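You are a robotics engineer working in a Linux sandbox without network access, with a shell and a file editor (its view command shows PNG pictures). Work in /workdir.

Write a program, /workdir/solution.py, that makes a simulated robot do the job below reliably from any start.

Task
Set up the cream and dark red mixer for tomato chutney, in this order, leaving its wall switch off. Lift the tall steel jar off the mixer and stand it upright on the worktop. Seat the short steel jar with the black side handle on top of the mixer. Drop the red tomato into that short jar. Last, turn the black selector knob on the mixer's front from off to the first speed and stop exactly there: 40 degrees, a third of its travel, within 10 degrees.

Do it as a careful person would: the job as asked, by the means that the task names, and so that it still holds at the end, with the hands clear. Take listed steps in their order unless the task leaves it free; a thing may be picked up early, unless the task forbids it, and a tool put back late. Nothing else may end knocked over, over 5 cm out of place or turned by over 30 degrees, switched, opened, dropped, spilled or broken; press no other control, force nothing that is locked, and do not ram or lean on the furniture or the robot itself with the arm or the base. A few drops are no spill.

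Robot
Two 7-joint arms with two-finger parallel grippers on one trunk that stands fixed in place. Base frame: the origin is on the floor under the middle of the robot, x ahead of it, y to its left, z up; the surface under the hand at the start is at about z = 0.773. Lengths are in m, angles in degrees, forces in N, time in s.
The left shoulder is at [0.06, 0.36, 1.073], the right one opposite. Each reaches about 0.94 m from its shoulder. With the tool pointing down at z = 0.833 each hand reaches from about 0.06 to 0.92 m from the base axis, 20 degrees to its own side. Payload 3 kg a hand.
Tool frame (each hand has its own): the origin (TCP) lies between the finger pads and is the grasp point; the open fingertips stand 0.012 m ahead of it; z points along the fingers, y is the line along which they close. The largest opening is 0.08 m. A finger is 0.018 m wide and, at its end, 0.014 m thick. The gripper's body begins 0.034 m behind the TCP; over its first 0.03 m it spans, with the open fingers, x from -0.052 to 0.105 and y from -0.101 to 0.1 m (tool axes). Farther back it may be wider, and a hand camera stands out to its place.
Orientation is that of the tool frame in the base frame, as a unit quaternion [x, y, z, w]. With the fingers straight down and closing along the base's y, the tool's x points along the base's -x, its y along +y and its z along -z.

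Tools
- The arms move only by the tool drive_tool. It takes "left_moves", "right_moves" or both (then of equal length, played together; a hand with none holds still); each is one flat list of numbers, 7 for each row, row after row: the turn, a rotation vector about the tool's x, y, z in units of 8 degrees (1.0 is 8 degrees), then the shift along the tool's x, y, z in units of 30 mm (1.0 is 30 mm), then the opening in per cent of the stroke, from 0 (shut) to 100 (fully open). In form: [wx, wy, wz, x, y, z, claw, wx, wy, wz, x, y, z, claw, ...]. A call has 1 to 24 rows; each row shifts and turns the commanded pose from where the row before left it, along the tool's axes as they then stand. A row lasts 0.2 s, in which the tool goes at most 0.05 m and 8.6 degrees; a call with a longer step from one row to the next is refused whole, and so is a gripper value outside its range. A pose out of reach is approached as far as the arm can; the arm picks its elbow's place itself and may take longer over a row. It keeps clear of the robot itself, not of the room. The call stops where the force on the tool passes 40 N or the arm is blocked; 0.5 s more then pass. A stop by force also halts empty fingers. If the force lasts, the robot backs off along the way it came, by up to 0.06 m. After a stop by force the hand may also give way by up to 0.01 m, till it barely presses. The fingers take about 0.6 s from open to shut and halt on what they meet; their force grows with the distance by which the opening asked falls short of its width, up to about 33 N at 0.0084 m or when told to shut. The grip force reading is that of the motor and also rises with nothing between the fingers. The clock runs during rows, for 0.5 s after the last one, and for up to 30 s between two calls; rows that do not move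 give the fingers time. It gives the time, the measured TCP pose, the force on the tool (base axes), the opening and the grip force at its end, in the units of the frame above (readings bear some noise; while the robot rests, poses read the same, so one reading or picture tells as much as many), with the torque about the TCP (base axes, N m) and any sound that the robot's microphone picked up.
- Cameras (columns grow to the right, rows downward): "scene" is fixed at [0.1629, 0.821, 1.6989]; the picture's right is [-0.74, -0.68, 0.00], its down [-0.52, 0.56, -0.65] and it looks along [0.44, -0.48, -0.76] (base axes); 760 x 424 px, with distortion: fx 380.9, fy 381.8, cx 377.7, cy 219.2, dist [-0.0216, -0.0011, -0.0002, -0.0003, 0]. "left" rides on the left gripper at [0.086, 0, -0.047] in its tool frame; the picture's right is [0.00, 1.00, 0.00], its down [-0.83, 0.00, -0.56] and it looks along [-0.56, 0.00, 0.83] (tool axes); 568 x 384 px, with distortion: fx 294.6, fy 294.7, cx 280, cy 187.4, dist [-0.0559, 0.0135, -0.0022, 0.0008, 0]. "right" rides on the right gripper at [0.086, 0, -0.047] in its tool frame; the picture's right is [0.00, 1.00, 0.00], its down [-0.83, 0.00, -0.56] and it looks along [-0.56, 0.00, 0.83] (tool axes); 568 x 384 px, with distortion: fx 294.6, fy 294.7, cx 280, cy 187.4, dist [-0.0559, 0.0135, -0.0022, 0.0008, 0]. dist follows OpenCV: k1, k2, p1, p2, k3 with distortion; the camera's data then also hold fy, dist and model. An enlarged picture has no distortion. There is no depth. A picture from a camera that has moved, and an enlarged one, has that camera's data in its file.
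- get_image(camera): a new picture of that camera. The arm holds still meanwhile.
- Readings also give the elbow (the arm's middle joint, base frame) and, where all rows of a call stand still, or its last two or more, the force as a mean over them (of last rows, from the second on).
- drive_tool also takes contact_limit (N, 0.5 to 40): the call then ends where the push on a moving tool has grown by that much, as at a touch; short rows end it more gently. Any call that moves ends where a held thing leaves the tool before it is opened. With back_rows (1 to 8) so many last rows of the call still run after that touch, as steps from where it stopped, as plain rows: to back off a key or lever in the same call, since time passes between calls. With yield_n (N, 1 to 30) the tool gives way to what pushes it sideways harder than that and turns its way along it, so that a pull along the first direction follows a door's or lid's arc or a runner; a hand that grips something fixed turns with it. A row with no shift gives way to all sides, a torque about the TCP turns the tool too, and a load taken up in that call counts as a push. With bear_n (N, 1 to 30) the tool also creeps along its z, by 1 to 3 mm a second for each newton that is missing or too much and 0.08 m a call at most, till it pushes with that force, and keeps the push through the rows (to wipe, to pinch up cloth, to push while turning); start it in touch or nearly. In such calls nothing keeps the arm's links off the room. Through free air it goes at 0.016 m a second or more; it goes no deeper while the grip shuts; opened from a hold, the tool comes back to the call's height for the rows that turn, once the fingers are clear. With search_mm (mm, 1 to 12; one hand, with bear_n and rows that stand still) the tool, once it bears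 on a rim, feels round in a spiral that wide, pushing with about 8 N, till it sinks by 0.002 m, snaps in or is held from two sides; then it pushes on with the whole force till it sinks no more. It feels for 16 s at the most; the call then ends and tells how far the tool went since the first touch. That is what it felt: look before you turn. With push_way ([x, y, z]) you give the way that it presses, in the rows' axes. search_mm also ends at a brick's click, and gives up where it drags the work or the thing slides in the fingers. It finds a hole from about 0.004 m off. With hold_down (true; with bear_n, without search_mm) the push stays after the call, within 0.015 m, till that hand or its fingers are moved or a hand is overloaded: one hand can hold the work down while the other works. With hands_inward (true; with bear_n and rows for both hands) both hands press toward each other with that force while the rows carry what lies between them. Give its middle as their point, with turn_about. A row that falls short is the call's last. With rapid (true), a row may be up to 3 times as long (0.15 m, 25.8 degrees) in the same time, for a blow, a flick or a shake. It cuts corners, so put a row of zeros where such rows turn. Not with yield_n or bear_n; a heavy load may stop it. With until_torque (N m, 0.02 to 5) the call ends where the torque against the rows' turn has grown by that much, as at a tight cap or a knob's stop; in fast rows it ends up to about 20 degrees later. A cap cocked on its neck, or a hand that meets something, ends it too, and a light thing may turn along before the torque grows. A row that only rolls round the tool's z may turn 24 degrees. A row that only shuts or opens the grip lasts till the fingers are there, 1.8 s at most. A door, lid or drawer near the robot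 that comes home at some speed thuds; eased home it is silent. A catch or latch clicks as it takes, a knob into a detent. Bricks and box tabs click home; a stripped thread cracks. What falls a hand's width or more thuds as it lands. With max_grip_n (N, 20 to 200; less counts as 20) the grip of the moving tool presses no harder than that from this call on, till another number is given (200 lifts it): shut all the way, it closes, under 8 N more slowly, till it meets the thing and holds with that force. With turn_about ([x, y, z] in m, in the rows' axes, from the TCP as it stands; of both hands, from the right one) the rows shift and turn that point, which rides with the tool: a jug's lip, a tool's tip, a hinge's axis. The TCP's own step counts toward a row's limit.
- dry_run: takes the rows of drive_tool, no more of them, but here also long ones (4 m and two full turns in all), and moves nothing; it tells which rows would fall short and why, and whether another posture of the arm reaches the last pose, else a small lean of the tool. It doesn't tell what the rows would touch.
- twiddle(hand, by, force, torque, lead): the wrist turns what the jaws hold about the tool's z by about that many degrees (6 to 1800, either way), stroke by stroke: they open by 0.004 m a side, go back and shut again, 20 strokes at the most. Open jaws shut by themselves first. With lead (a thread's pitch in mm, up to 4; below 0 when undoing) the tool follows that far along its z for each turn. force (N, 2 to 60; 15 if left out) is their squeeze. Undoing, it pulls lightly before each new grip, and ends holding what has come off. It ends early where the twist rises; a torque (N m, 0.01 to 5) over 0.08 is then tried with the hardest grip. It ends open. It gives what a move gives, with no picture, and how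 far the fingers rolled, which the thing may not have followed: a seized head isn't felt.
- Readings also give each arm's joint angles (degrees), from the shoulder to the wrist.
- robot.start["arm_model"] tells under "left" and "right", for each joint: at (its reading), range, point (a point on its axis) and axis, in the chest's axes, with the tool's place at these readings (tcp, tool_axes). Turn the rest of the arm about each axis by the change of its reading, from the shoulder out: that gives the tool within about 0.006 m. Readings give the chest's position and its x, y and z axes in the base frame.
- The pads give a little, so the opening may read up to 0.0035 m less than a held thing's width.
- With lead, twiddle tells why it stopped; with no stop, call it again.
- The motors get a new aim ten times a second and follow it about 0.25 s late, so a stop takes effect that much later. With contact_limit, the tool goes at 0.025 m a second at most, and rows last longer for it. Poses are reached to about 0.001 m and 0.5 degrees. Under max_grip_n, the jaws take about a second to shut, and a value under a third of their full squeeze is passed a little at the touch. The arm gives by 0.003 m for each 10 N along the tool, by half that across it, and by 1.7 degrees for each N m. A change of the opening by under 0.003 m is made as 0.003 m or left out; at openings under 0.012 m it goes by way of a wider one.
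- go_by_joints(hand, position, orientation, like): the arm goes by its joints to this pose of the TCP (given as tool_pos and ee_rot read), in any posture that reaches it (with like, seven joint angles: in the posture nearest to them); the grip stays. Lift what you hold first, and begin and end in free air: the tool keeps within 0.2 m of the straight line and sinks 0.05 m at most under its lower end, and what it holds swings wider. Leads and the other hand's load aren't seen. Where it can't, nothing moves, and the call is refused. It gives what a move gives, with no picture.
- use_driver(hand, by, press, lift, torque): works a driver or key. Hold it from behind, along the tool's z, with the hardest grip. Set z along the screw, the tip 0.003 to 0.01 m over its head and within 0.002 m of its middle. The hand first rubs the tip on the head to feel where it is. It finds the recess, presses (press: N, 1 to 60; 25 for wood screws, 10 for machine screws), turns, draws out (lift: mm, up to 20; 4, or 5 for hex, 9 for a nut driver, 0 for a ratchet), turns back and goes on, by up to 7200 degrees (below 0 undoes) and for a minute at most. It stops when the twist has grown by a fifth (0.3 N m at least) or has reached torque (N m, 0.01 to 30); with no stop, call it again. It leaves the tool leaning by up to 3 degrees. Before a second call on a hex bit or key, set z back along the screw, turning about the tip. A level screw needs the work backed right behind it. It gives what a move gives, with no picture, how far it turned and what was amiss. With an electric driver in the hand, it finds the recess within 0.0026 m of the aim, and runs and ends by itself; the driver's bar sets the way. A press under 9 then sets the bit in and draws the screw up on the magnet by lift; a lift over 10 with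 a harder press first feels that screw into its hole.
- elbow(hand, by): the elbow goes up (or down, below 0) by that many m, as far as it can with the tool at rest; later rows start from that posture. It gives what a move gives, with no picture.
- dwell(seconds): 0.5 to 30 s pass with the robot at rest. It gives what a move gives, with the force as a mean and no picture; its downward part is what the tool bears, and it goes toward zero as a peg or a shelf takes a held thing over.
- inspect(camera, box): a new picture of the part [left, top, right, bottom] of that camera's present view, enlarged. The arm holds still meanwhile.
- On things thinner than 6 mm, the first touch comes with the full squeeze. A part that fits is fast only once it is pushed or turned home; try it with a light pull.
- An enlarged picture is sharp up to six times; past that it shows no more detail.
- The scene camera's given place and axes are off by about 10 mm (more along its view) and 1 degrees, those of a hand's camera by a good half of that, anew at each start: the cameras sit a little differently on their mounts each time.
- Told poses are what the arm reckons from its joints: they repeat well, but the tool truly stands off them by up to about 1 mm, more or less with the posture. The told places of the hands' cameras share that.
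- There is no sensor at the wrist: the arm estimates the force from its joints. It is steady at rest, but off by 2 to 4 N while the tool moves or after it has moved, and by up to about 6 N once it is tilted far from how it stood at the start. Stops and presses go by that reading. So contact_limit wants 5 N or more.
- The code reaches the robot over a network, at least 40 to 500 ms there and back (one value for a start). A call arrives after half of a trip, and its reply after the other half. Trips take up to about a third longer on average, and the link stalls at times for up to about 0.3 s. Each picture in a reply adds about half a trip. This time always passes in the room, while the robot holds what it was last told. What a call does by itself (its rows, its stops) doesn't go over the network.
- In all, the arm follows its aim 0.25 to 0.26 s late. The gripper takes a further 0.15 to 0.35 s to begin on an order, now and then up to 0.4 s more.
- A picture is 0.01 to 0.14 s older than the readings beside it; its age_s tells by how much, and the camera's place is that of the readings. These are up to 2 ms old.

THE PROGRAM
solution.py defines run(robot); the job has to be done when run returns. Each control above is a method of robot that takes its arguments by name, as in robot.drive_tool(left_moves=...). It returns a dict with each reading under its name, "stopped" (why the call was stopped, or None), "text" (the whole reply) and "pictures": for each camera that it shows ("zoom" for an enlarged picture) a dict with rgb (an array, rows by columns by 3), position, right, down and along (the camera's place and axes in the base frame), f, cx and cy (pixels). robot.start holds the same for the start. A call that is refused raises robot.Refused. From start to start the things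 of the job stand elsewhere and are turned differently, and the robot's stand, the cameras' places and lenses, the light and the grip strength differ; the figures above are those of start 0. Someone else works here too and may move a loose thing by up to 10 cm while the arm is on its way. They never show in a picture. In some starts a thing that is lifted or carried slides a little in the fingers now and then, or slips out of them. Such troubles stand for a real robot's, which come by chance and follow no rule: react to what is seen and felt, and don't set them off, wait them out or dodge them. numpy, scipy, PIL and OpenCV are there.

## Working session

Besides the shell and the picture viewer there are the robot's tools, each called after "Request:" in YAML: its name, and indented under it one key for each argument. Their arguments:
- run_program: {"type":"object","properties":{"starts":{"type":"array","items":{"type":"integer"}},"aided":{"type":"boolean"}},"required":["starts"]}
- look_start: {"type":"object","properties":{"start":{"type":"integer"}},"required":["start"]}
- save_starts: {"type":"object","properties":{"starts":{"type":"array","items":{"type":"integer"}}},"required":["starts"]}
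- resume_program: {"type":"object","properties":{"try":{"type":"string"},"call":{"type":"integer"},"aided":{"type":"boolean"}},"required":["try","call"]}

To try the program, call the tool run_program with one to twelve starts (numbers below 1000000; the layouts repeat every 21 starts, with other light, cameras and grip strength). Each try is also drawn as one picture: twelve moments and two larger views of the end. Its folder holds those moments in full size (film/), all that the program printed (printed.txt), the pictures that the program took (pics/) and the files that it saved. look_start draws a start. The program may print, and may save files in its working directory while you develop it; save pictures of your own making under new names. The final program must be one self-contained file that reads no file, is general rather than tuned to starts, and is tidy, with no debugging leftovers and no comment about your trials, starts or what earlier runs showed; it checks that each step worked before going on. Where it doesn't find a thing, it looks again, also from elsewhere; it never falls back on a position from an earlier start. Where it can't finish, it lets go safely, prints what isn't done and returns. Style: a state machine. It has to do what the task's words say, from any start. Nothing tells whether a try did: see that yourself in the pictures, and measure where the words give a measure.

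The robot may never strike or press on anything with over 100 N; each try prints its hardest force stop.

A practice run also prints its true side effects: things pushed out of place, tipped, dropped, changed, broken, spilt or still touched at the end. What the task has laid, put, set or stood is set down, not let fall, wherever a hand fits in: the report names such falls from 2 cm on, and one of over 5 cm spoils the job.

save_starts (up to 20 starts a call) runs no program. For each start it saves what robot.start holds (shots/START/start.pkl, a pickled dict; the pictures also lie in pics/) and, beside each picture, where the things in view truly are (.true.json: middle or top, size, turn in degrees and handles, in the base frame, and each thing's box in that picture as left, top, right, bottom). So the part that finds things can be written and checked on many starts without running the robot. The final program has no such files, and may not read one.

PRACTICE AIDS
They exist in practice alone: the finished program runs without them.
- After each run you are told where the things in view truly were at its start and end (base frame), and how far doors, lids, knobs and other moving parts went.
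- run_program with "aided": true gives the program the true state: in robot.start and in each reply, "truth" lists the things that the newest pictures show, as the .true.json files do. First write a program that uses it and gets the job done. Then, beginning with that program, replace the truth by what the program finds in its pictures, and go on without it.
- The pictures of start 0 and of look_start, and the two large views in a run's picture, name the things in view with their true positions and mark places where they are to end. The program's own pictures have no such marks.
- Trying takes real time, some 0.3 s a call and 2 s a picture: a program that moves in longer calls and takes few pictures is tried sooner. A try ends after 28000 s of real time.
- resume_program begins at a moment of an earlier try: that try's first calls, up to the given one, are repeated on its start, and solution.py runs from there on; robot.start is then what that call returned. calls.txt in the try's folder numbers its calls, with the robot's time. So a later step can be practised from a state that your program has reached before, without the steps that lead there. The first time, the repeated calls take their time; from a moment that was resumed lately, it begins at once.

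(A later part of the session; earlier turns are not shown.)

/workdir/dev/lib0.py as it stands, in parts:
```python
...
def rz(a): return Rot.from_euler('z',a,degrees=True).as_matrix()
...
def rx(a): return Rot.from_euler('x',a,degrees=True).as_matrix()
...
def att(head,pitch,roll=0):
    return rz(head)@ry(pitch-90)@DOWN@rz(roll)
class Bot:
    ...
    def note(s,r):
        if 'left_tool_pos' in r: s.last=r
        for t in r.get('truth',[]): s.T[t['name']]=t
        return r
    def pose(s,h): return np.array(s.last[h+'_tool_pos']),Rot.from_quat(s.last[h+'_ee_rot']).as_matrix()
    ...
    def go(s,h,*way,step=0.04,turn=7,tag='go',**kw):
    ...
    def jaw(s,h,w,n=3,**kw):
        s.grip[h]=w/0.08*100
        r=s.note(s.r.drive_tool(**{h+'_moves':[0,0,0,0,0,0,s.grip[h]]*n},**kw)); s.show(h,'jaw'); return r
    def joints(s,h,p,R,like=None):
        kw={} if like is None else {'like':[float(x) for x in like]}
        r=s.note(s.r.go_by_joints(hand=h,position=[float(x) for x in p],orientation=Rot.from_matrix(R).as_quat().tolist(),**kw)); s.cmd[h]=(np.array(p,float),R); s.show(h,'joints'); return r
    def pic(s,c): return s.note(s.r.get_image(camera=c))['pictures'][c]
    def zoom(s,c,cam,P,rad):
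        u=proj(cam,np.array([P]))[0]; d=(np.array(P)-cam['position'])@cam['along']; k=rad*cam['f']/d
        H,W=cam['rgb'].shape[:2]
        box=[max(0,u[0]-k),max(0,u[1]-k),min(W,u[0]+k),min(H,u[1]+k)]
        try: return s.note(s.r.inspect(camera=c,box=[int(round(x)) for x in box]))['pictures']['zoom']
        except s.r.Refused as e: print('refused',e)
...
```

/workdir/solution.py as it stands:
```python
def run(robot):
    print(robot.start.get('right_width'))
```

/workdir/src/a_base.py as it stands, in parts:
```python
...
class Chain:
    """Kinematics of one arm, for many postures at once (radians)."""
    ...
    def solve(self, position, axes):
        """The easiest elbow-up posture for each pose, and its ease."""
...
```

Request:
resume_program:
  try: "012_start0"
  call: 10

```text
start 0: the program ran to its end; ended at 21 s after 0 calls; force stops 0; side effects: ripe tomato broken; ripe tomato is still touched; picture: runs/014_start0/film.png
truly, at the start (base frame, m): tall mixer jar middle [0.861, -0.07, 1.018], turned 7.0 degrees; main worktop top [0.545, 0.698, 0.773], turned 7.0 degrees; small mixer jar middle [0.64, -0.106, 0.826], turned 91.0 degrees; ripe tomato middle [0.448, 0.106, 0.791], turned -83.0 degrees; mixer speed knob middle [0.726, -0.086, 0.841], turned to 0.0 degrees (shut 0.0, open 120.0); kadhi ladle middle [0.908, 0.379, 1.248], turned -83.0 degrees; tall mixer jar lid middle [0.837, -0.073, 1.125], turned 7.0 degrees; flour sieve middle [0.893, 0.495, 1.303], turned -83.0 degrees; pressure cooker lid middle [0.622, -0.447, 1.069], turned 157.0 degrees; puri press lid middle [0.6, 0.375, 0.897], turned to 110.0 degrees (shut 0.0, open 110.0); brass pestle middle [0.692, 0.212, 0.861], turned 7.0 degrees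; coconut scraper crank middle [0.878, 0.314, 0.913], turned to -0.4 degrees (shut 0.0, open 360.0); pressure cooker middle [0.633, -0.452, 0.97], turned 157.0 degrees; bhaji masher middle [0.878, 0.611, 1.256], turned -83.0 degrees; brass mortar middle [0.58, 0.229, 0.816], turned 7.0 degrees; peeled chikoo middle [0.688, 0.349, 0.796], turned 4.0 degrees
truly, at the end (base frame, m): tall mixer jar middle [0.861, -0.07, 1.018], turned 7.0 degrees; main worktop top [0.545, 0.698, 0.773], turned 7.0 degrees; small mixer jar middle [0.64, -0.106, 0.826], turned 91.0 degrees; ripe tomato middle [0.64, -0.132, 0.875], turned -113.0 degrees; mixer speed knob middle [0.726, -0.086, 0.841], turned to 0.0 degrees (shut 0.0, open 120.0); mixer grinder middle [0.837, -0.073, 0.864], turned -83.0 degrees; peppercorn cup middle [0.767, 0.1, 0.811], turned 12.0 degrees; kadhi ladle middle [0.908, 0.379, 1.248], turned -83.0 degrees; tall mixer jar lid middle [0.837, -0.073, 1.125], turned 7.0 degrees; top ladle drawer middle [0.425, -0.121, 0.619], slid to 0.0314 (shut 0.0, open 0.43); flour sieve middle [0.893, 0.495, 1.303], turned -83.0 degrees; brass pestle middle [0.692, 0.212, 0.861], turned 7.0 degrees; pressure cooker middle [0.633, -0.452, 0.97], turned 157.0 degrees; puri press lid middle [0.6, 0.375, 0.897], turned to 110.0 degrees (shut 0.0, open 110.0); brass mortar middle [0.58, 0.229, 0.816], turned 7.0 degrees; pressure cooker lid middle [0.622, -0.447, 1.069], turned 157.0 degrees
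truly, parts that move: mixer speed knob turns from 0 (shut) to 120 (open) degrees: 0 at the start, 0 to 0 on the way, 0 at the end; puri press lid turns from 0 (shut) to 110 (open) degrees: 110 at the start, 110 to 110 on the way, 110 at the end; coconut scraper crank turns from 0 (shut) to 360 (open) degrees: -0.4 at the start, -0.4 to -0.4 on the way, -0.4 at the end; top ladle drawer slides from 0 (shut) to 430 (open) mm: 31.4 at the start, 31.4 to 31.4 on the way, 31.4 at the end
0.0451
```

```bash
cd /workdir && cat > dev/e7.py <<'EOF'
import sys
def run(robot):
    sys.stdout=open('log.txt','w',buffering=1)
    b=Bot(robot); Z=np.array([0,0,1.]); h='right'; b.pic('scene'); t=np.array(b.T['ripe tomato']['centre'])
    b.go(h,(t+0.08*Z,None),(t+0.005*Z,None),step=0.02)
    for w in np.arange(0.054,0.044,-0.001):
        rows=[]
        for x in (w+0.004,w,w,w,w): rows+=[0,0,0,0,0,0,x/0.08*100]
        r=b.note(robot.drive_tool(right_moves=rows,max_grip_n=20)); print('ask %.4f'%w,r['time'],r['right_width'],r['right_grip_force'])
        r=b.note(robot.dwell(seconds=2)); print('    ',r['right_width'],r['right_grip_force'])
        b.grip[h]=w/0.08*100
        if r['right_grip_force']>6: break
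    sj=b.T['small mixer jar']; c=np.array(sj['centre'])-rz(sj['yaw'])@[0.0265,0,0.0525]
    b.go(h,(t+0.2*Z,None),(c+0.2*Z,att(20,80,0)),(c+0.12*Z,None),step=0.02); sc=b.pic('scene')
    b.go(h,(c+0.105*Z,None),step=0.003,contact_limit=6); b.pic(h); print(b.T['ripe tomato'],c)
    b.jaw(h,0.056,2); b.pic(h); print(b.T['ripe tomato'])
    b.go(h,(c+0.2*Z,None),step=0.02); b.pic(h); print(b.T['ripe tomato'])
EOF
cat dev/lib0.py src/a_base.py dev/e7.py > solution.py
```

```text
(no output)
```

Request:
resume_program:
  try: "012_start0"
  call: 3
  aided: true

```text
start 0: the program ran to its end; ended at 70 s after 31 calls; force stops 0; side effects: ripe tomato broken; picture: runs/015_start0/film.png
truly, at the start (base frame, m): tall mixer jar middle [0.861, -0.07, 1.018], turned 7.0 degrees; main worktop top [0.545, 0.698, 0.773], turned 7.0 degrees; small mixer jar middle [0.64, -0.106, 0.826], turned 91.0 degrees; ripe tomato middle [0.448, 0.106, 0.791], turned -83.0 degrees; mixer speed knob middle [0.726, -0.086, 0.841], turned to 0.0 degrees (shut 0.0, open 120.0); kadhi ladle middle [0.908, 0.379, 1.248], turned -83.0 degrees; tall mixer jar lid middle [0.837, -0.073, 1.125], turned 7.0 degrees; flour sieve middle [0.893, 0.495, 1.303], turned -83.0 degrees; pressure cooker lid middle [0.622, -0.447, 1.069], turned 157.0 degrees; puri press lid middle [0.6, 0.375, 0.897], turned to 110.0 degrees (shut 0.0, open 110.0); brass pestle middle [0.692, 0.212, 0.861], turned 7.0 degrees; coconut scraper crank middle [0.878, 0.314, 0.913], turned to -0.4 degrees (shut 0.0, open 360.0); pressure cooker middle [0.633, -0.452, 0.97], turned 157.0 degrees; bhaji masher middle [0.878, 0.611, 1.256], turned -83.0 degrees; brass mortar middle [0.58, 0.229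, 0.816], turned 7.0 degrees; peeled chikoo middle [0.688, 0.349, 0.796], turned 4.0 degrees
truly, at the end (base frame, m): tall mixer jar middle [0.861, -0.07, 1.018], turned 7.0 degrees; main worktop top [0.545, 0.698, 0.773], turned 7.0 degrees; small mixer jar middle [0.641, -0.105, 0.826], turned 91.0 degrees; ripe tomato middle [0.661, -0.126, 0.828], turned -47.0 degrees; mixer speed knob middle [0.726, -0.086, 0.841], turned to 0.0 degrees (shut 0.0, open 120.0); mixer grinder middle [0.837, -0.073, 0.864], turned -83.0 degrees; tall mixer jar lid middle [0.837, -0.073, 1.125], turned 7.0 degrees; kadhi ladle middle [0.908, 0.379, 1.248], turned -83.0 degrees; peppercorn cup middle [0.767, 0.1, 0.811], turned 12.0 degrees; pressure cooker middle [0.633, -0.452, 0.97], turned 157.0 degrees; flour sieve middle [0.893, 0.495, 1.303], turned -83.0 degrees; puri press lid middle [0.6, 0.375, 0.897], turned to 110.0 degrees (shut 0.0, open 110.0); mixer grinder plug middle [1.01, -0.193, 0.948], turned -83.0 degrees; brass pestle middle [0.692, 0.212, 0.861], turned 7.0 degrees; mixer grinder cord middle [0.986, -0.152, 0.809]; mixer wall switch middle [1.013, -0.273, 0.952], turned to -11.0 degrees (shut -11.0, open 11.0)
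truly, parts that move: mixer speed knob turns from 0 (shut) to 120 (open) degrees: 0 at the start, 0 to 0 on the way, 0 at the end; puri press lid turns from 0 (shut) to 110 (open) degrees: 110 at the start, 110 to 110 on the way, 110 at the end; coconut scraper crank turns from 0 (shut) to 360 (open) degrees: -0.4 at the start, -0.4 to -0.4 on the way, -0.4 at the end; top ladle drawer slides from 0 (shut) to 430 (open) mm: 31.4 at the start, 31.4 to 31.4 on the way, 31.4 at the end; mixer wall switch turns from -11 (shut) to 11 (open) degrees: -11 at the start, -11 to -11 on the way, -11 at the end
```

```bash
cd /workdir && cat runs/015_start0/log.txt | cut -c1-160
```

```text
go t 6.9 p [0.4484 0.1062 0.796 ] err [0.4 0.2 0. ] [0. 0. 0.] F [-1.3, 0.6, 0.0] T [-0.13, -0.11, 0.0] w 0.08 g 0.1 q [48.6, 33.6, 1.5, 117.5, -1.8, 23.9, 1.3]
ask 0.0540 9.8 0.0534 1.8
     0.0534 1.5
ask 0.0530 15.2 0.0534 1.7
     0.0534 1.3
ask 0.0520 19.5 0.0477 17.9
     0.0518 0.5
ask 0.0510 24.2 0.0512 1.5
     0.0512 1.7
ask 0.0500 29.5 0.0477 24.6
     0.0502 1.3
ask 0.0490 34.5 0.0496 1.9
     0.0496 1.3
ask 0.0480 39.2 0.0486 3.3
     0.0486 3.1
ask 0.0470 43.1 0.0483 4.3
     0.048 4.9
ask 0.0460 47.6 0.0477 5.6
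     0.0477 5.2
ask 0.0450 52.3 0.047 7.9
     0.047 7.6
go t 62.8 p [ 0.64   -0.1321  0.8915] err [-0.4625  0.396  -2.    ] [-0.2 -0.1 -0.3] F [-0.5, 1.7, -1.1] T [-0.16, -0.17, 0.12] w 0.047 g 7.4 q [30.9, 23.3, -9.
go t 65.0 p [ 0.6405 -0.132   0.8772] err [ 0.0375  0.496  -1.3   ] [-0.2 -0.1 -0.2] F [0.5, 0.8, -0.1] T [-0.02, 0.08, 0.11] w 0.047 g 8.0 q [30.5, 25.0, -8.9,
{'name': 'ripe tomato', 'centre': [0.64, -0.132, 0.873], 'size': [0.052, 0.052, 0.046], 'yaw': -113.0, 'tilt': 17, 'foot_top_z': [0.841, 0.904]} [ 0.6405 -0.132
jaw t 66.8 p [ 0.6405 -0.1318  0.8774] err [ 0.0375  0.696  -1.1   ] [-0.1  0.4 -0.3] F [0.5, 1.1, 0.0] T [-0.12, 0.04, 0.1] w 0.056 g 0.0 q [30.7, 25.1, -9.1, 
{'name': 'ripe tomato', 'centre': [0.661, -0.126, 0.828], 'size': [0.052, 0.052, 0.046], 'yaw': -47.0, 'tilt': 99, 'foot_top_z': [0.789, 0.866]}
go t 69.1 p [ 0.6409 -0.1323  0.972 ] err [ 0.4375  0.196  -1.5   ] [-0.   0.2 -0.2] F [-1.1, 3.1, -1.0] T [-0.34, -0.02, 0.02] w 0.056 g 0.0 q [31.6, 15.2, -10
{'name': 'ripe tomato', 'centre': [0.661, -0.126, 0.828], 'size': [0.052, 0.052, 0.046], 'yaw': -47.0, 'tilt': 99, 'foot_top_z': [0.789, 0.866]}
```

```bash
cd /workdir && tail -n 8 runs/015_start0/calls.txt | tr '\n' ';'; cat > solution.py <<'EOF'
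def run(robot):
    print(robot.start.get('right_width'))
EOF
```

```text
27 62.8 s drive_tool;28 63.1 s get_image;29 65.0 s drive_tool;30 65.2 s get_image;31 66.8 s drive_tool;32 67.0 s get_image;33 69.1 s drive_tool;34 69.3 s get_image;
```

Request:
resume_program:
  try: "015_start0"
  call: 29

```text
start 0: the program ran to its end; ended at 65 s after 0 calls; force stops 0; side effects: ripe tomato broken; ripe tomato is still touched; picture: runs/016_start0/film.png
truly, at the start (base frame, m): tall mixer jar middle [0.861, -0.07, 1.018], turned 7.0 degrees; main worktop top [0.545, 0.698, 0.773], turned 7.0 degrees; small mixer jar middle [0.64, -0.106, 0.826], turned 91.0 degrees; ripe tomato middle [0.448, 0.106, 0.791], turned -83.0 degrees; mixer speed knob middle [0.726, -0.086, 0.841], turned to 0.0 degrees (shut 0.0, open 120.0); kadhi ladle middle [0.908, 0.379, 1.248], turned -83.0 degrees; tall mixer jar lid middle [0.837, -0.073, 1.125], turned 7.0 degrees; flour sieve middle [0.893, 0.495, 1.303], turned -83.0 degrees; pressure cooker lid middle [0.622, -0.447, 1.069], turned 157.0 degrees; puri press lid middle [0.6, 0.375, 0.897], turned to 110.0 degrees (shut 0.0, open 110.0); brass pestle middle [0.692, 0.212, 0.861], turned 7.0 degrees; coconut scraper crank middle [0.878, 0.314, 0.913], turned to -0.4 degrees (shut 0.0, open 360.0); pressure cooker middle [0.633, -0.452, 0.97], turned 157.0 degrees; bhaji masher middle [0.878, 0.611, 1.256], turned -83.0 degrees; brass mortar middle [0.58, 0.229, 0.816], turned 7.0 degrees; peeled chikoo middle [0.688, 0.349, 0.796], turned 4.0 degrees
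truly, at the end (base frame, m): tall mixer jar middle [0.861, -0.07, 1.018], turned 7.0 degrees; main worktop top [0.545, 0.698, 0.773], turned 7.0 degrees; small mixer jar middle [0.64, -0.106, 0.826], turned 91.0 degrees; ripe tomato middle [0.64, -0.132, 0.873], turned -113.0 degrees; mixer speed knob middle [0.726, -0.086, 0.841], turned to 0.0 degrees (shut 0.0, open 120.0); mixer grinder middle [0.837, -0.073, 0.864], turned -83.0 degrees; peppercorn cup middle [0.767, 0.1, 0.811], turned 12.0 degrees; kadhi ladle middle [0.908, 0.379, 1.248], turned -83.0 degrees; tall mixer jar lid middle [0.837, -0.073, 1.125], turned 7.0 degrees; top ladle drawer middle [0.425, -0.121, 0.619], slid to 0.0314 (shut 0.0, open 0.43); flour sieve middle [0.893, 0.495, 1.303], turned -83.0 degrees; brass pestle middle [0.692, 0.212, 0.861], turned 7.0 degrees; pressure cooker middle [0.633, -0.452, 0.97], turned 157.0 degrees; puri press lid middle [0.6, 0.375, 0.897], turned to 110.0 degrees (shut 0.0, open 110.0); brass mortar middle [0.58, 0.229, 0.816], turned 7.0 degrees; pressure cooker lid middle [0.622, -0.447, 1.069], turned 157.0 degrees
truly, parts that move: mixer speed knob turns from 0 (shut) to 120 (open) degrees: 0 at the start, 0 to 0 on the way, 0 at the end; puri press lid turns from 0 (shut) to 110 (open) degrees: 110 at the start, 110 to 110 on the way, 110 at the end; coconut scraper crank turns from 0 (shut) to 360 (open) degrees: -0.4 at the start, -0.4 to -0.4 on the way, -0.4 at the end; top ladle drawer slides from 0 (shut) to 430 (open) mm: 31.4 at the start, 31.4 to 31.4 on the way, 31.4 at the end
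0.047
```

```bash
cd /workdir && cat > dev/e7.py <<'EOF'
import sys
def run(robot):
    sys.stdout=open('log.txt','w',buffering=1)
    b=Bot(robot); Z=np.array([0,0,1.]); h='right'; b.pic('scene'); t=np.array(b.T['ripe tomato']['centre'])
    b.go(h,(t+0.08*Z,None),(t+0.005*Z,None),step=0.02)
    for w in (0.0625,0.0594,0.0563,0.0532,0.0501,0.047):
        r=b.note(robot.drive_tool(right_moves=[0,0,0,0,0,0,w/0.08*100])); print('ask %.4f'%w,r['time'],r['right_width'],r['right_grip_force'])
        for i in range(2): r=b.note(robot.dwell(seconds=0.5)); print('    ',r['right_width'],r['right_grip_force'])
        b.grip[h]=w/0.08*100
    sj=b.T['small mixer jar']; c=np.array(sj['centre'])-rz(sj['yaw'])@[0.0265,0,0.0525]
    b.go(h,(t+0.2*Z,None),(c+0.2*Z,att(20,80,0)),(c+0.12*Z,None),step=0.02); sc=b.pic('scene')
    b.go(h,(c+0.105*Z,None),step=0.003,contact_limit=6); b.pic(h); print(b.T['ripe tomato'],c)
    b.jaw(h,0.056,2); b.pic(h); print(b.T['ripe tomato'])
    b.go(h,(c+0.2*Z,None),step=0.02); b.pic(h); print(b.T['ripe tomato'])
EOF
cat dev/lib0.py src/a_base.py dev/e7.py > solution.py
```

```text
(no output)
```

Request:
resume_program:
  try: "012_start0"
  call: 3
  aided: true

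```text
start 0: the program ran to its end; ended at 45 s after 29 calls; force stops 0; side effects: none; picture: runs/017_start0/film.png
truly, at the start (base frame, m): tall mixer jar middle [0.861, -0.07, 1.018], turned 7.0 degrees; main worktop top [0.545, 0.698, 0.773], turned 7.0 degrees; small mixer jar middle [0.64, -0.106, 0.826], turned 91.0 degrees; ripe tomato middle [0.448, 0.106, 0.791], turned -83.0 degrees; mixer speed knob middle [0.726, -0.086, 0.841], turned to 0.0 degrees (shut 0.0, open 120.0); kadhi ladle middle [0.908, 0.379, 1.248], turned -83.0 degrees; tall mixer jar lid middle [0.837, -0.073, 1.125], turned 7.0 degrees; flour sieve middle [0.893, 0.495, 1.303], turned -83.0 degrees; pressure cooker lid middle [0.622, -0.447, 1.069], turned 157.0 degrees; puri press lid middle [0.6, 0.375, 0.897], turned to 110.0 degrees (shut 0.0, open 110.0); brass pestle middle [0.692, 0.212, 0.861], turned 7.0 degrees; coconut scraper crank middle [0.878, 0.314, 0.913], turned to -0.4 degrees (shut 0.0, open 360.0); pressure cooker middle [0.633, -0.452, 0.97], turned 157.0 degrees; bhaji masher middle [0.878, 0.611, 1.256], turned -83.0 degrees; brass mortar middle [0.58, 0.229, 0.816], turned 7.0 degrees; peeled chikoo middle [0.688, 0.349, 0.796], turned 4.0 degrees
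truly, at the end (base frame, m): tall mixer jar middle [0.861, -0.07, 1.018], turned 7.0 degrees; main worktop top [0.545, 0.698, 0.773], turned 7.0 degrees; small mixer jar middle [0.641, -0.105, 0.826], turned 91.0 degrees; ripe tomato middle [0.66, -0.136, 0.824], turned -30.0 degrees; mixer speed knob middle [0.726, -0.086, 0.841], turned to 0.0 degrees (shut 0.0, open 120.0); mixer grinder middle [0.837, -0.073, 0.864], turned -83.0 degrees; tall mixer jar lid middle [0.837, -0.073, 1.125], turned 7.0 degrees; kadhi ladle middle [0.908, 0.379, 1.248], turned -83.0 degrees; peppercorn cup middle [0.767, 0.1, 0.811], turned 12.0 degrees; pressure cooker middle [0.633, -0.452, 0.97], turned 157.0 degrees; flour sieve middle [0.893, 0.495, 1.303], turned -83.0 degrees; puri press lid middle [0.6, 0.375, 0.897], turned to 110.0 degrees (shut 0.0, open 110.0); mixer grinder plug middle [1.01, -0.193, 0.948], turned -83.0 degrees; brass pestle middle [0.692, 0.212, 0.861], turned 7.0 degrees; mixer grinder cord middle [0.986, -0.152, 0.809]; mixer wall switch middle [1.013, -0.273, 0.952], turned to -11.0 degrees (shut -11.0, open 11.0)
truly, parts that move: mixer speed knob turns from 0 (shut) to 120 (open) degrees: 0 at the start, 0 to 0 on the way, 0 at the end; puri press lid turns from 0 (shut) to 110 (open) degrees: 110 at the start, 110 to 110 on the way, 110 at the end; coconut scraper crank turns from 0 (shut) to 360 (open) degrees: -0.4 at the start, -0.4 to -0.4 on the way, -0.4 at the end; top ladle drawer slides from 0 (shut) to 430 (open) mm: 31.4 at the start, 31.4 to 31.4 on the way, 31.4 at the end; mixer wall switch turns from -11 (shut) to 11 (open) degrees: -11 at the start, -11 to -11 on the way, -11 at the end
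```

```bash
cd /workdir && cat runs/017_start0/log.txt | cut -c1-160
```

```text
go t 6.9 p [0.4484 0.1062 0.796 ] err [0.4 0.2 0. ] [0. 0. 0.] F [-1.3, 0.6, 0.0] T [-0.13, -0.11, 0.0] w 0.08 g 0.1 q [48.6, 33.6, 1.5, 117.5, -1.8, 23.9, 1.3]
ask 0.0625 8.3 0.0621 0.0
     0.0621 0.1
     0.0621 0.0
ask 0.0594 12.3 0.0589 0.1
     0.0589 0.0
     0.0589 0.0
ask 0.0563 16.3 0.056 0.1
     0.056 0.0
     0.056 0.1
ask 0.0532 20.3 0.0534 1.6
     0.0534 1.8
     0.0534 1.9
ask 0.0501 23.9 0.0512 6.0
     0.0515 6.0
     0.0515 5.9
ask 0.0470 27.9 0.0499 11.9
     0.0499 12.2
     0.0499 12.0
go t 38.1 p [ 0.6403 -0.132   0.8929] err [-0.1625  0.496  -0.6   ] [-0.1 -0.  -0.3] F [-0.1, 0.4, -0.5] T [0.01, 0.13, 0.06] w 0.0499 g 11.6 q [31.0, 23.2, -9.
go t 40.3 p [ 0.6408 -0.1324  0.8772] err [ 0.3375  0.096  -1.3   ] [-0.1  0.1 -0.3] F [0.1, -0.1, 0.2] T [0.03, -0.01, 0.11] w 0.0499 g 12.2 q [30.6, 25.0, -9.
{'name': 'ripe tomato', 'centre': [0.64, -0.132, 0.873], 'size': [0.052, 0.052, 0.046], 'yaw': -113.0, 'tilt': 17, 'foot_top_z': [0.841, 0.905]} [ 0.6405 -0.132
jaw t 42.1 p [ 0.6408 -0.1323  0.8774] err [ 0.3375  0.196  -1.1   ] [-0.1  0.1 -0.3] F [0.3, -0.2, 0.7] T [0.02, 0.01, 0.11] w 0.056 g 0.0 q [30.6, 25.0, -9.0,
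{'name': 'ripe tomato', 'centre': [0.66, -0.136, 0.824], 'size': [0.052, 0.052, 0.046], 'yaw': -30.0, 'tilt': 45, 'foot_top_z': [0.784, 0.865]}
go t 44.2 p [ 0.6414 -0.1323  0.9723] err [ 0.9375  0.196  -1.2   ] [-0.1  0.1 -0.3] F [-1.1, 0.7, 0.2] T [-0.06, -0.15, 0.1] w 0.056 g 0.0 q [31.6, 15.2, -10.5
{'name': 'ripe tomato', 'centre': [0.66, -0.136, 0.824], 'size': [0.052, 0.052, 0.046], 'yaw': -30.0, 'tilt': 45, 'foot_top_z': [0.784, 0.865]}
```

```bash
cd /workdir && cat > dev/e5.py <<'EOF'
import sys
def run(robot):
    sys.stdout=open('log.txt','w',buffering=1)
    b=Bot(robot); o,yaw=np.array([0.8852,-0.3523,0.7733]),0.2; M=lambda *v:o+rz(yaw)@np.array(v)
    h='right'; sc=b.pic('scene'); Z=np.array([0,0,1.]); K=Chain(robot.start,h) if 'arm_model' in robot.start else None
    def st(P,*names,rad=0.14):
        b.zoom('scene',sc,P,rad)
        for n in names: print('   ',b.T[n])
    def to(p,R):
        q,e=K.solve(p[None],R[None]); print(e); b.joints(h,p,R,like=np.degrees(q[0]))
    st(M(0,0,0.23),'small mixer jar',rad=0.1)
    p,R=b.pose(h); R=rx(3.3)@R; p=M(0,-0.048,0.295)
    b.go(h,(p,R)); st(M(0,0,0.23),'small mixer jar',rad=0.1); b.pic(h)
    sj=b.T['small mixer jar']; c=np.array(sj['centre'])-rz(sj['yaw'])@[0.0265,0,0.0525]; d=(o-c)*[1,1,0]; print(d); p=p+d
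    b.go(h,(p,R)); st(M(0,0,0.23),'small mixer jar',rad=0.1); b.pic(h)
    b.go(h,(p-0.06*Z,None),step=0.003,contact_limit=6); st(M(0,0,0.23),'small mixer jar',rad=0.1); b.pic(h)
    p,R=b.pose(h); p=p+0.004*Z
    for d in ([1,0,0],[-1,0,0],[0,1,0],[0,-1,0]):
        b.go(h,(p,R)); b.go(h,(p+0.008*np.array(d),R),step=0.001,contact_limit=5); st(M(0,0,0.23),'small mixer jar',rad=0.1)
    b.go(h,(p-0.003*Z,R))
    b.jaw(h,0.03); b.go(h,(M(0,-0.048,0.34),None)); b.jaw(h,0.08)
    b.go(h,(M(-0.06,0,0.38),att(0,45,-180))); b.pic(h); st(M(0,0,0.23),'small mixer jar',rad=0.1)
    b.go(h,(M(-0.3,0,0.38),att(0,70,-180)))
    k=M(-0.121,0,0.068); R=rx(-10)@att(0,60,0)
    to(k-0.25*R[:,2],R); b.jaw(h,0.055); b.go(h,(k-0.06*R[:,2],R)); c=b.pic(h); b.zoom(h,c,k,0.04)
    b.go(h,(k,R),step=0.004,contact_limit=6); b.pic(h); b.jaw(h,0,2); b.pic(h); print(b.T['mixer speed knob'])
    for a in range(5,50,5):
        r=b.go(h,(k,rx(a)@R),turn=2); b.pic(h); print(a,b.T['mixer speed knob']['now'],r.get('sound'))
        if b.T['mixer speed knob']['now']>38: break
    b.jaw(h,0.055); b.go(h,(k-0.06*R[:,2],R)); c=b.pic(h); b.zoom(h,c,k,0.04); print(b.T['mixer speed knob'])
EOF
cat dev/lib0.py src/a_base.py dev/e5.py > solution.py
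```

```text
(no output)
```

Request:
resume_program:
  try: "006_start4"
  call: 41
  aided: true

```text
start 4: the program ran to its end; ended at 128 s after 62 calls; force stops 11, the hardest at 216 N; side effects: wet jar/cap is still touched; picture: runs/018_start4/film.png
truly, at the start (base frame, m): tall mixer jar middle [0.91, -0.352, 1.018], turned 0.0 degrees; main worktop top [0.683, 0.447, 0.773], turned 0.0 degrees; small mixer jar middle [0.472, -0.108, 0.826], turned 104.0 degrees; mixer jar seat top [0.885, -0.352, 0.933], turned 0.0 degrees; ripe tomato middle [0.464, -0.418, 0.791], turned -169.0 degrees; mixer speed knob middle [0.774, -0.353, 0.841], turned to 0.0 degrees (shut 0.0, open 120.0); puri press lid middle [0.701, 0.12, 0.897], turned to 110.0 degrees (shut 0.0, open 110.0); tall mixer jar lid middle [0.885, -0.352, 1.125], turned 0.0 degrees; pressure cooker lid middle [0.63, -0.7, 1.069], turned 150.0 degrees; brass mortar middle [0.664, -0.023, 0.816], turned 0.0 degrees; small mixer jar lid middle [0.484, 0.146, 0.794], turned 0.0 degrees; pressure cooker middle [0.64, -0.706, 0.97], turned 150.0 degrees
truly, at the end (base frame, m): tall mixer jar middle [0.636, -0.206, 0.858], turned 26.0 degrees; main worktop top [0.683, 0.447, 0.773], turned 0.0 degrees; small mixer jar middle [0.893, -0.327, 0.986], turned 70.0 degrees; ripe tomato middle [0.464, -0.418, 0.791], turned -169.0 degrees; mixer speed knob middle [0.774, -0.353, 0.841], turned to 40.0 degrees (shut 0.0, open 120.0); mixer grinder middle [0.885, -0.352, 0.864], turned -90.0 degrees; tall mixer jar lid middle [0.614, -0.216, 0.965], turned 26.0 degrees; peppercorn cup middle [0.836, -0.173, 0.811], turned 6.0 degrees; brass pestle middle [0.774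, -0.053, 0.861], turned 0.0 degrees; mixer grinder cord middle [1.025, -0.448, 0.809]; mixer grinder plug middle [1.044, -0.492, 0.948], turned -90.0 degrees; brass mortar middle [0.664, -0.023, 0.816], turned 0.0 degrees; mixer wall switch middle [1.038, -0.572, 0.953], turned to -11.0 degrees (shut -11.0, open 11.0); pressure cooker middle [0.64, -0.706, 0.97], turned 150.0 degrees; top ladle drawer middle [0.451, -0.354, 0.619], slid to 0.051 (shut 0.0, open 0.43); coconut scraper middle [0.954, -0.012, 0.851], turned -180.0 degrees
truly, parts that move: mixer speed knob turns from 0 (shut) to 120 (open) degrees: 0 at the start, 0 to 40 on the way, 40 at the end; puri press lid turns from 0 (shut) to 110 (open) degrees: 110 at the start, 110 to 110 on the way, 110 at the end; mixer wall switch turns from -11 (shut) to 11 (open) degrees: -11 at the start, -11 to -11 on the way, -11 at the end; top ladle drawer slides from 0 (shut) to 430 (open) mm: 51 at the start, 51 to 51 on the way, 51 at the end
```

```bash
cd /workdir && cat runs/018_start4/log.txt | sed -e 's/q \[[^]]*\]//' -e "s/'size': \[[^]]*\], //" -e 's/the force on the tool changed.*//' -e 's/  */ /g' | cut -c1-230; ls runs/018_start4/pics/*.png | wc -l
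```

```text
 {'name': 'small mixer jar', 'centre': [0.894, -0.335, 1.004], 'yaw': 71.0, 'tilt': 5, 'foot_top_z': [0.944, 1.064]}
go t 68.8 p [ 0.8849 -0.4028 1.0709] err [-0.4676 -2.5003 2.6 ] [-0.7 0.1 -0.4] F [0.3, 1.5, 2.7] T [-0.22, 0.21, 0.04] w 0.0025 g 43.0 stopped in row 1 (right hand): the force on the tool passed its limit at 40 N (the readings ar
 {'name': 'small mixer jar', 'centre': [0.897, -0.333, 1.004], 'yaw': 71.0, 'tilt': 4, 'foot_top_z': [0.945, 1.063]}
[-0.0032 0.0058 -0. ]
go t 70.2 p [ 0.8822 -0.3945 1.0669] err [ 0.0049 0.0435 -1.4 ] [-0.2 -0.1 -0.1] F [-0.4, -0.4, -3.0] T [-0.18, -0.1, 0.19] w 0.0023 g 43.6 None ['stops so far: 1, the hardest at 40 N']
 {'name': 'small mixer jar', 'centre': [0.895, -0.325, 1.0], 'yaw': 70.0, 'tilt': 5, 'foot_top_z': [0.939, 1.06]}
go t 72.5 p [ 0.8823 -0.3955 1.0544] err [ 0.1049 -0.9565 46.1 ] [-0.1 -0.1 -0. ] F [-1.2, 0.2, -0.7] T [-0.19, 0.05, 0.0] w 0.0023 g 42.8 stopped in row 7 (right hand): 
 {'name': 'small mixer jar', 'centre': [0.895, -0.325, 0.988], 'yaw': 71.0, 'tilt': 4, 'foot_top_z': [0.93, 1.047]}
go t 73.6 p [ 0.8819 -0.3949 1.0586] err [-0.4 0.6 0.2] [-0.2 0.1 -0.1] F [-0.1, -1.9, -2.6] T [-0.03, -0.03, 0.11] w 0.0023 g 43.5 None ['stops so far: 1, the hardest at 40 N']
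go t 76.0 p [ 0.8897 -0.395 1.0587] err [-0.6 0.5 0.3] [-0.2 -0.1 -0.1] F [-1.7, 0.1, -2.1] T [-0.45, 0.02, -0.03] w 0.0025 g 43.6 None ['stops so far: 1, the hardest at 40 N']
 {'name': 'small mixer jar', 'centre': [0.898, -0.326, 0.99], 'yaw': 71.0, 'tilt': 5, 'foot_top_z': [0.93, 1.05]}
go t 77.0 p [ 0.8818 -0.3951 1.0589] err [-0.5 0.4 0.5] [-0.1 0.1 -0. ] F [1.6, 0.6, -2.0] T [-0.22, 0.26, -0.01] w 0.0025 g 42.7 None ['stops so far: 1, the hardest at 40 N']
go t 79.4 p [ 0.8745 -0.3957 1.0589] err [ 0.2 -0.2 0.5] [-0.2 0.5 0.2] F [4.0, 0.1, -0.8] T [-0.1, 0.16, -0.08] w 0.0023 g 43.5 None ['stops so far: 1, the hardest at 40 N']
 {'name': 'small mixer jar', 'centre': [0.887, -0.326, 0.992], 'yaw': 70.0, 'tilt': 5, 'foot_top_z': [0.932, 1.052]}
go t 81.2 p [ 0.8825 -0.3951 1.0589] err [0.2 0.4 0.5] [-0.1 0.1 -0. ] F [-2.2, -0.7, -1.0] T [-0.1, 0.03, -0.02] w 0.0023 g 43.2 None ['stops so far: 1, the hardest at 40 N']
go t 84.3 p [ 0.8822 -0.3879 1.06 ] err [-0.1 -0.4 1.6] [-0.4 0. 0. ] F [-1.6, -4.7, 1.7] T [-0.04, 0.03, 0.06] w 0.0025 g 42.9 None ['stops so far: 1, the hardest at 40 N']
 {'name': 'small mixer jar', 'centre': [0.894, -0.321, 0.989], 'yaw': 70.0, 'tilt': 7, 'foot_top_z': [0.925, 1.053]}
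go t 85.5 p [ 0.8818 -0.3947 1.059 ] err [-0.5 0.8 0.6] [-0.1 0. -0. ] F [-0.4, 0.5, -1.1] T [-0.21, 0.39, -0.03] w 0.0023 g 43.2 None ['stops so far: 1, the hardest at 40 N']
go t 87.9 p [ 0.8817 -0.4022 1.0582] err [-0.6 1.3 -0.2] [0.1 0.1 0.1] F [-0.1, 3.3, -0.6] T [-0.11, 0.15, -0.01] w 0.0023 g 43.9 None ['stops so far: 1, the hardest at 40 N']
 {'name': 'small mixer jar', 'centre': [0.894, -0.331, 0.989], 'yaw': 70.0, 'tilt': 3, 'foot_top_z': [0.932, 1.045]}
go t 88.9 p [ 0.8817 -0.3954 1.0563] err [-0.6 0.1 0.9] [-0. 0.1 0.1] F [0.4, -2.2, 2.1] T [0.08, 0.11, 0.12] w 0.0023 g 43.2 None ['stops so far: 1, the hardest at 40 N']
jaw t 90.5 p [ 0.8818 -0.3948 1.0555] err [-0.5 0.7 0.1] [-0.3 0.2 -0.1] F [1.2, 0.0, 2.9] T [0.02, 0.33, 0.04] w 0.0302 g 0.1 None ['stops so far: 1, the hardest at 40 N']
go t 91.5 p [ 0.8848 -0.3991 1.1132] err [-0.5676 1.1997 -0.1 ] [-0.2 0.1 -0.1] F [-0.5, 1.3, 1.2] T [-0.39, 0.03, -0.2] w 0.0302 g 0.1 None ['stops so far: 1, the hardest at 40 N']
jaw t 93.5 p [ 0.8847 -0.3996 1.1135] err [-0.6676 0.6997 0.2 ] [-0.3 0.2 -0.1] F [-1.0, 0.8, 1.1] T [-0.3, 0.0, -0.16] w 0.0799 g 0.1 None ['stops so far: 1, the hardest at 40 N']
go t 94.7 p [ 0.8248 -0.3526 1.1528] err [-0.4004 -0.0906 -0.5 ] [-0.6 0. -0.1] F [-0.1, 0.3, 3.3] T [-0.05, 0.43, 0.08] w 0.0799 g 0.1 None ['stops so far: 1, the hardest at 40 N']
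 {'name': 'small mixer jar', 'centre': [0.893, -0.327, 0.986], 'yaw': 70.0, 'tilt': 0, 'foot_top_z': [0.933, 1.038]}
go t 96.9 p [ 0.5854 -0.3516 1.1529] err [ 0.1982 1.7472 -0.4 ] [-0.3 0. -0.1] F [-0.2, 1.3, 1.9] T [-0.05, 0.09, 0.11] w 0.0799 g 0.1 None ['stops so far: 1, the hardest at 40 N']
[21.4128]
joints t 101.8 p [ 0.6392 -0.3149 1.0542] err [-0.0007 0.2264 -0.3171] [-0. 0.1 -0.1] F [0.4, 0.3, 3.3] T [-0.08, 0.41, -0.01] w 0.0799 g 0.1 None ['stops so far: 1, the hardest at 40 N']
jaw t 103.4 p [ 0.6392 -0.3149 1.0542] err [-0.0007 0.2264 -0.3171] [-0. 0.1 -0.1] F [0.4, 0.2, 3.4] T [-0.07, 0.42, 0.0] w 0.0551 g 0.1 None ['stops so far: 1, the hardest at 40 N']
go t 105.0 p [ 0.7179 -0.3311 0.9459] err [-16.3007 12.5993 53.4279] [-3.9 0. 1.8] F [-0.9, 0.9, 2.8] T [-0.12, -0.03, -0.09] w 0.0551 g 0.0 stopped in row 5 (right hand): the force on the tool passed its limit at 55 N (the readin
go t 106.8 p [ 0.7218 -0.3351 0.9436] err [-42.4007 17.6224 102.3 ] [-2.9 -0.7 1.6] F [-0.8, -1.8, 3.3] T [0.19, 0.05, 0.3] w 0.0551 g 0.0 stopped in row 4 (right hand): 
jaw t 108.8 p [ 0.7213 -0.3346 0.9438] err [-0.5 0.5 0.2] [0.1 0.2 0.1] F [0.0, -0.7, 6.1] T [0.33, 0.34, -0.06] w 0.0 g 31.7 None ['stops so far: 2, the hardest at 55 N']
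{'name': 'mixer speed knob', 'centre': [0.774, -0.353, 0.841], 'handles': [[0.764, -0.353, 0.841]], 'moves': 'turns', 'axis': [1.0, 0.0, 0.0], 'pivot': [0.785, -0.353, 0.841], 'now': 0.0, 'shut_open': [0.0, 120.0]}
go t 110.0 p [ 0.7354 -0.333 0.9358] err [-28.8007 19.7224 94.5 ] [-1.9 -0.5 1.4] F [-1.3, 0.3, 1.6] T [-0.19, -0.03, 0.06] w 0.0014 g 4.8 stopped in row 3 (right hand): the force on the tool passed its limit at 48 N (the readings
5 0.0 None
go t 111.5 p [ 0.7591 -0.3503 0.87 ] err [-5.1007 2.4224 28.7 ] [0.4 0.3 0.5] F [-0.7, 0.2, 4.3] T [-0.22, 0.14, -0.03] w 0.0002 g 0.6 stopped in row 3 (right hand): the force on the tool passed its limit at 216 N (the readings ar
10 0.0 None
go t 113.2 p [ 0.7589 -0.3504 0.8701] err [-5.3007 2.3224 28.8 ] [ 2. -0.4 -1.5] F [-4.0, 2.6, 6.1] T [-0.09, 0.17, -0.03] w 0.0 g 0.0 stopped in row 3 (right hand): the force on the tool passed its limit at 54 N (the readings are
15 0.7 None
go t 115.1 p [ 0.7581 -0.352 0.8697] err [-6.1007 0.7224 28.4 ] [ 2.1 -0.8 -1.2] F [-4.4, 0.0, 6.1] T [-0.01, 0.11, 0.17] w 0.0 g 0.1 stopped in row 4 (right hand): the force on the tool passed its limit at 56 N (the readings are 
20 0.6 None
go t 116.7 p [ 0.7587 -0.3526 0.8705] err [-5.5007 0.1224 29.2 ] [ 2. -1. -1.5] F [-4.9, 1.2, 5.7] T [0.04, -0.12, -0.13] w 0.0 g 0.0 stopped in row 4 (right hand): the force on the tool passed its limit at 58 N (the readings are 
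25 1.8 None
go t 118.1 p [ 0.7599 -0.3535 0.8711] err [-4.3007 -0.7776 29.8 ] [ 3.3 -0.8 -2.8] F [-4.4, 2.9, 10.2] T [-0.21, -0.01, -0.17] w 0.0 g 0.1 stopped in row 4 (right hand): the force on the tool passed its limit at 56 N (the readings
30 3.0 None
go t 119.6 p [ 0.7608 -0.355 0.8711] err [-3.4007 -2.2776 29.8 ] [ 3.5 -0.8 -2.7] F [-8.1, -0.3, 9.7] T [-0.06, -0.09, -0.09] w 0.0 g 0.0 stopped in row 4 (right hand): the force on the tool passed its limit at 51 N (the readings 
35 6.6 None
go t 121.1 p [ 0.7607 -0.3577 0.8709] err [-3.5007 -4.9776 29.6 ] [ 4.6 -0.7 -3.2] F [-7.5, -1.8, 9.8] T [-0.19, 0.1, 0.06] w 0.0 g 0.0 stopped in row 4 (right hand): the force on the tool passed its limit at 45 N (the readings ar
40 13.2 None
go t 122.7 p [ 0.7611 -0.3602 0.8706] err [-3.1007 -7.4776 29.3 ] [ 5.1 -0.9 -3.5] F [-7.1, -2.2, 9.6] T [-0.34, 0.13, -0.04] w 0.0 g 0.1 stopped in row 4 (right hand): the force on the tool passed its limit at 47 N (the readings 
45 18.0 None
jaw t 125.3 p [ 0.7614 -0.3601 0.8704] err [ 0.3 0.1 -0.2] [ 0.1 -0. 0.1] F [-0.1, -1.9, 1.6] T [-0.07, 0.22, 0.31] w 0.0553 g 0.0 None ['heard: click', 'stops so far: 11, the hardest at 216 N']
go t 127.1 p [ 0.736 -0.3443 0.8958] err [ 1.7993 -0.6007 3.3279] [-1. 0.6 1.6] F [2.2, -5.2, 9.9] T [1.0, 0.64, 0.25] w 0.0553 g 0.0 None ['stops so far: 11, the hardest at 216 N']
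{'name': 'mixer speed knob', 'centre': [0.774, -0.353, 0.841], 'handles': [[0.764, -0.353, 0.841]], 'moves': 'turns', 'axis': [1.0, 0.0, 0.0], 'pivot': [0.785, -0.353, 0.841], 'now': 40.0, 'shut_open': [0.0, 120.0]}
30
```

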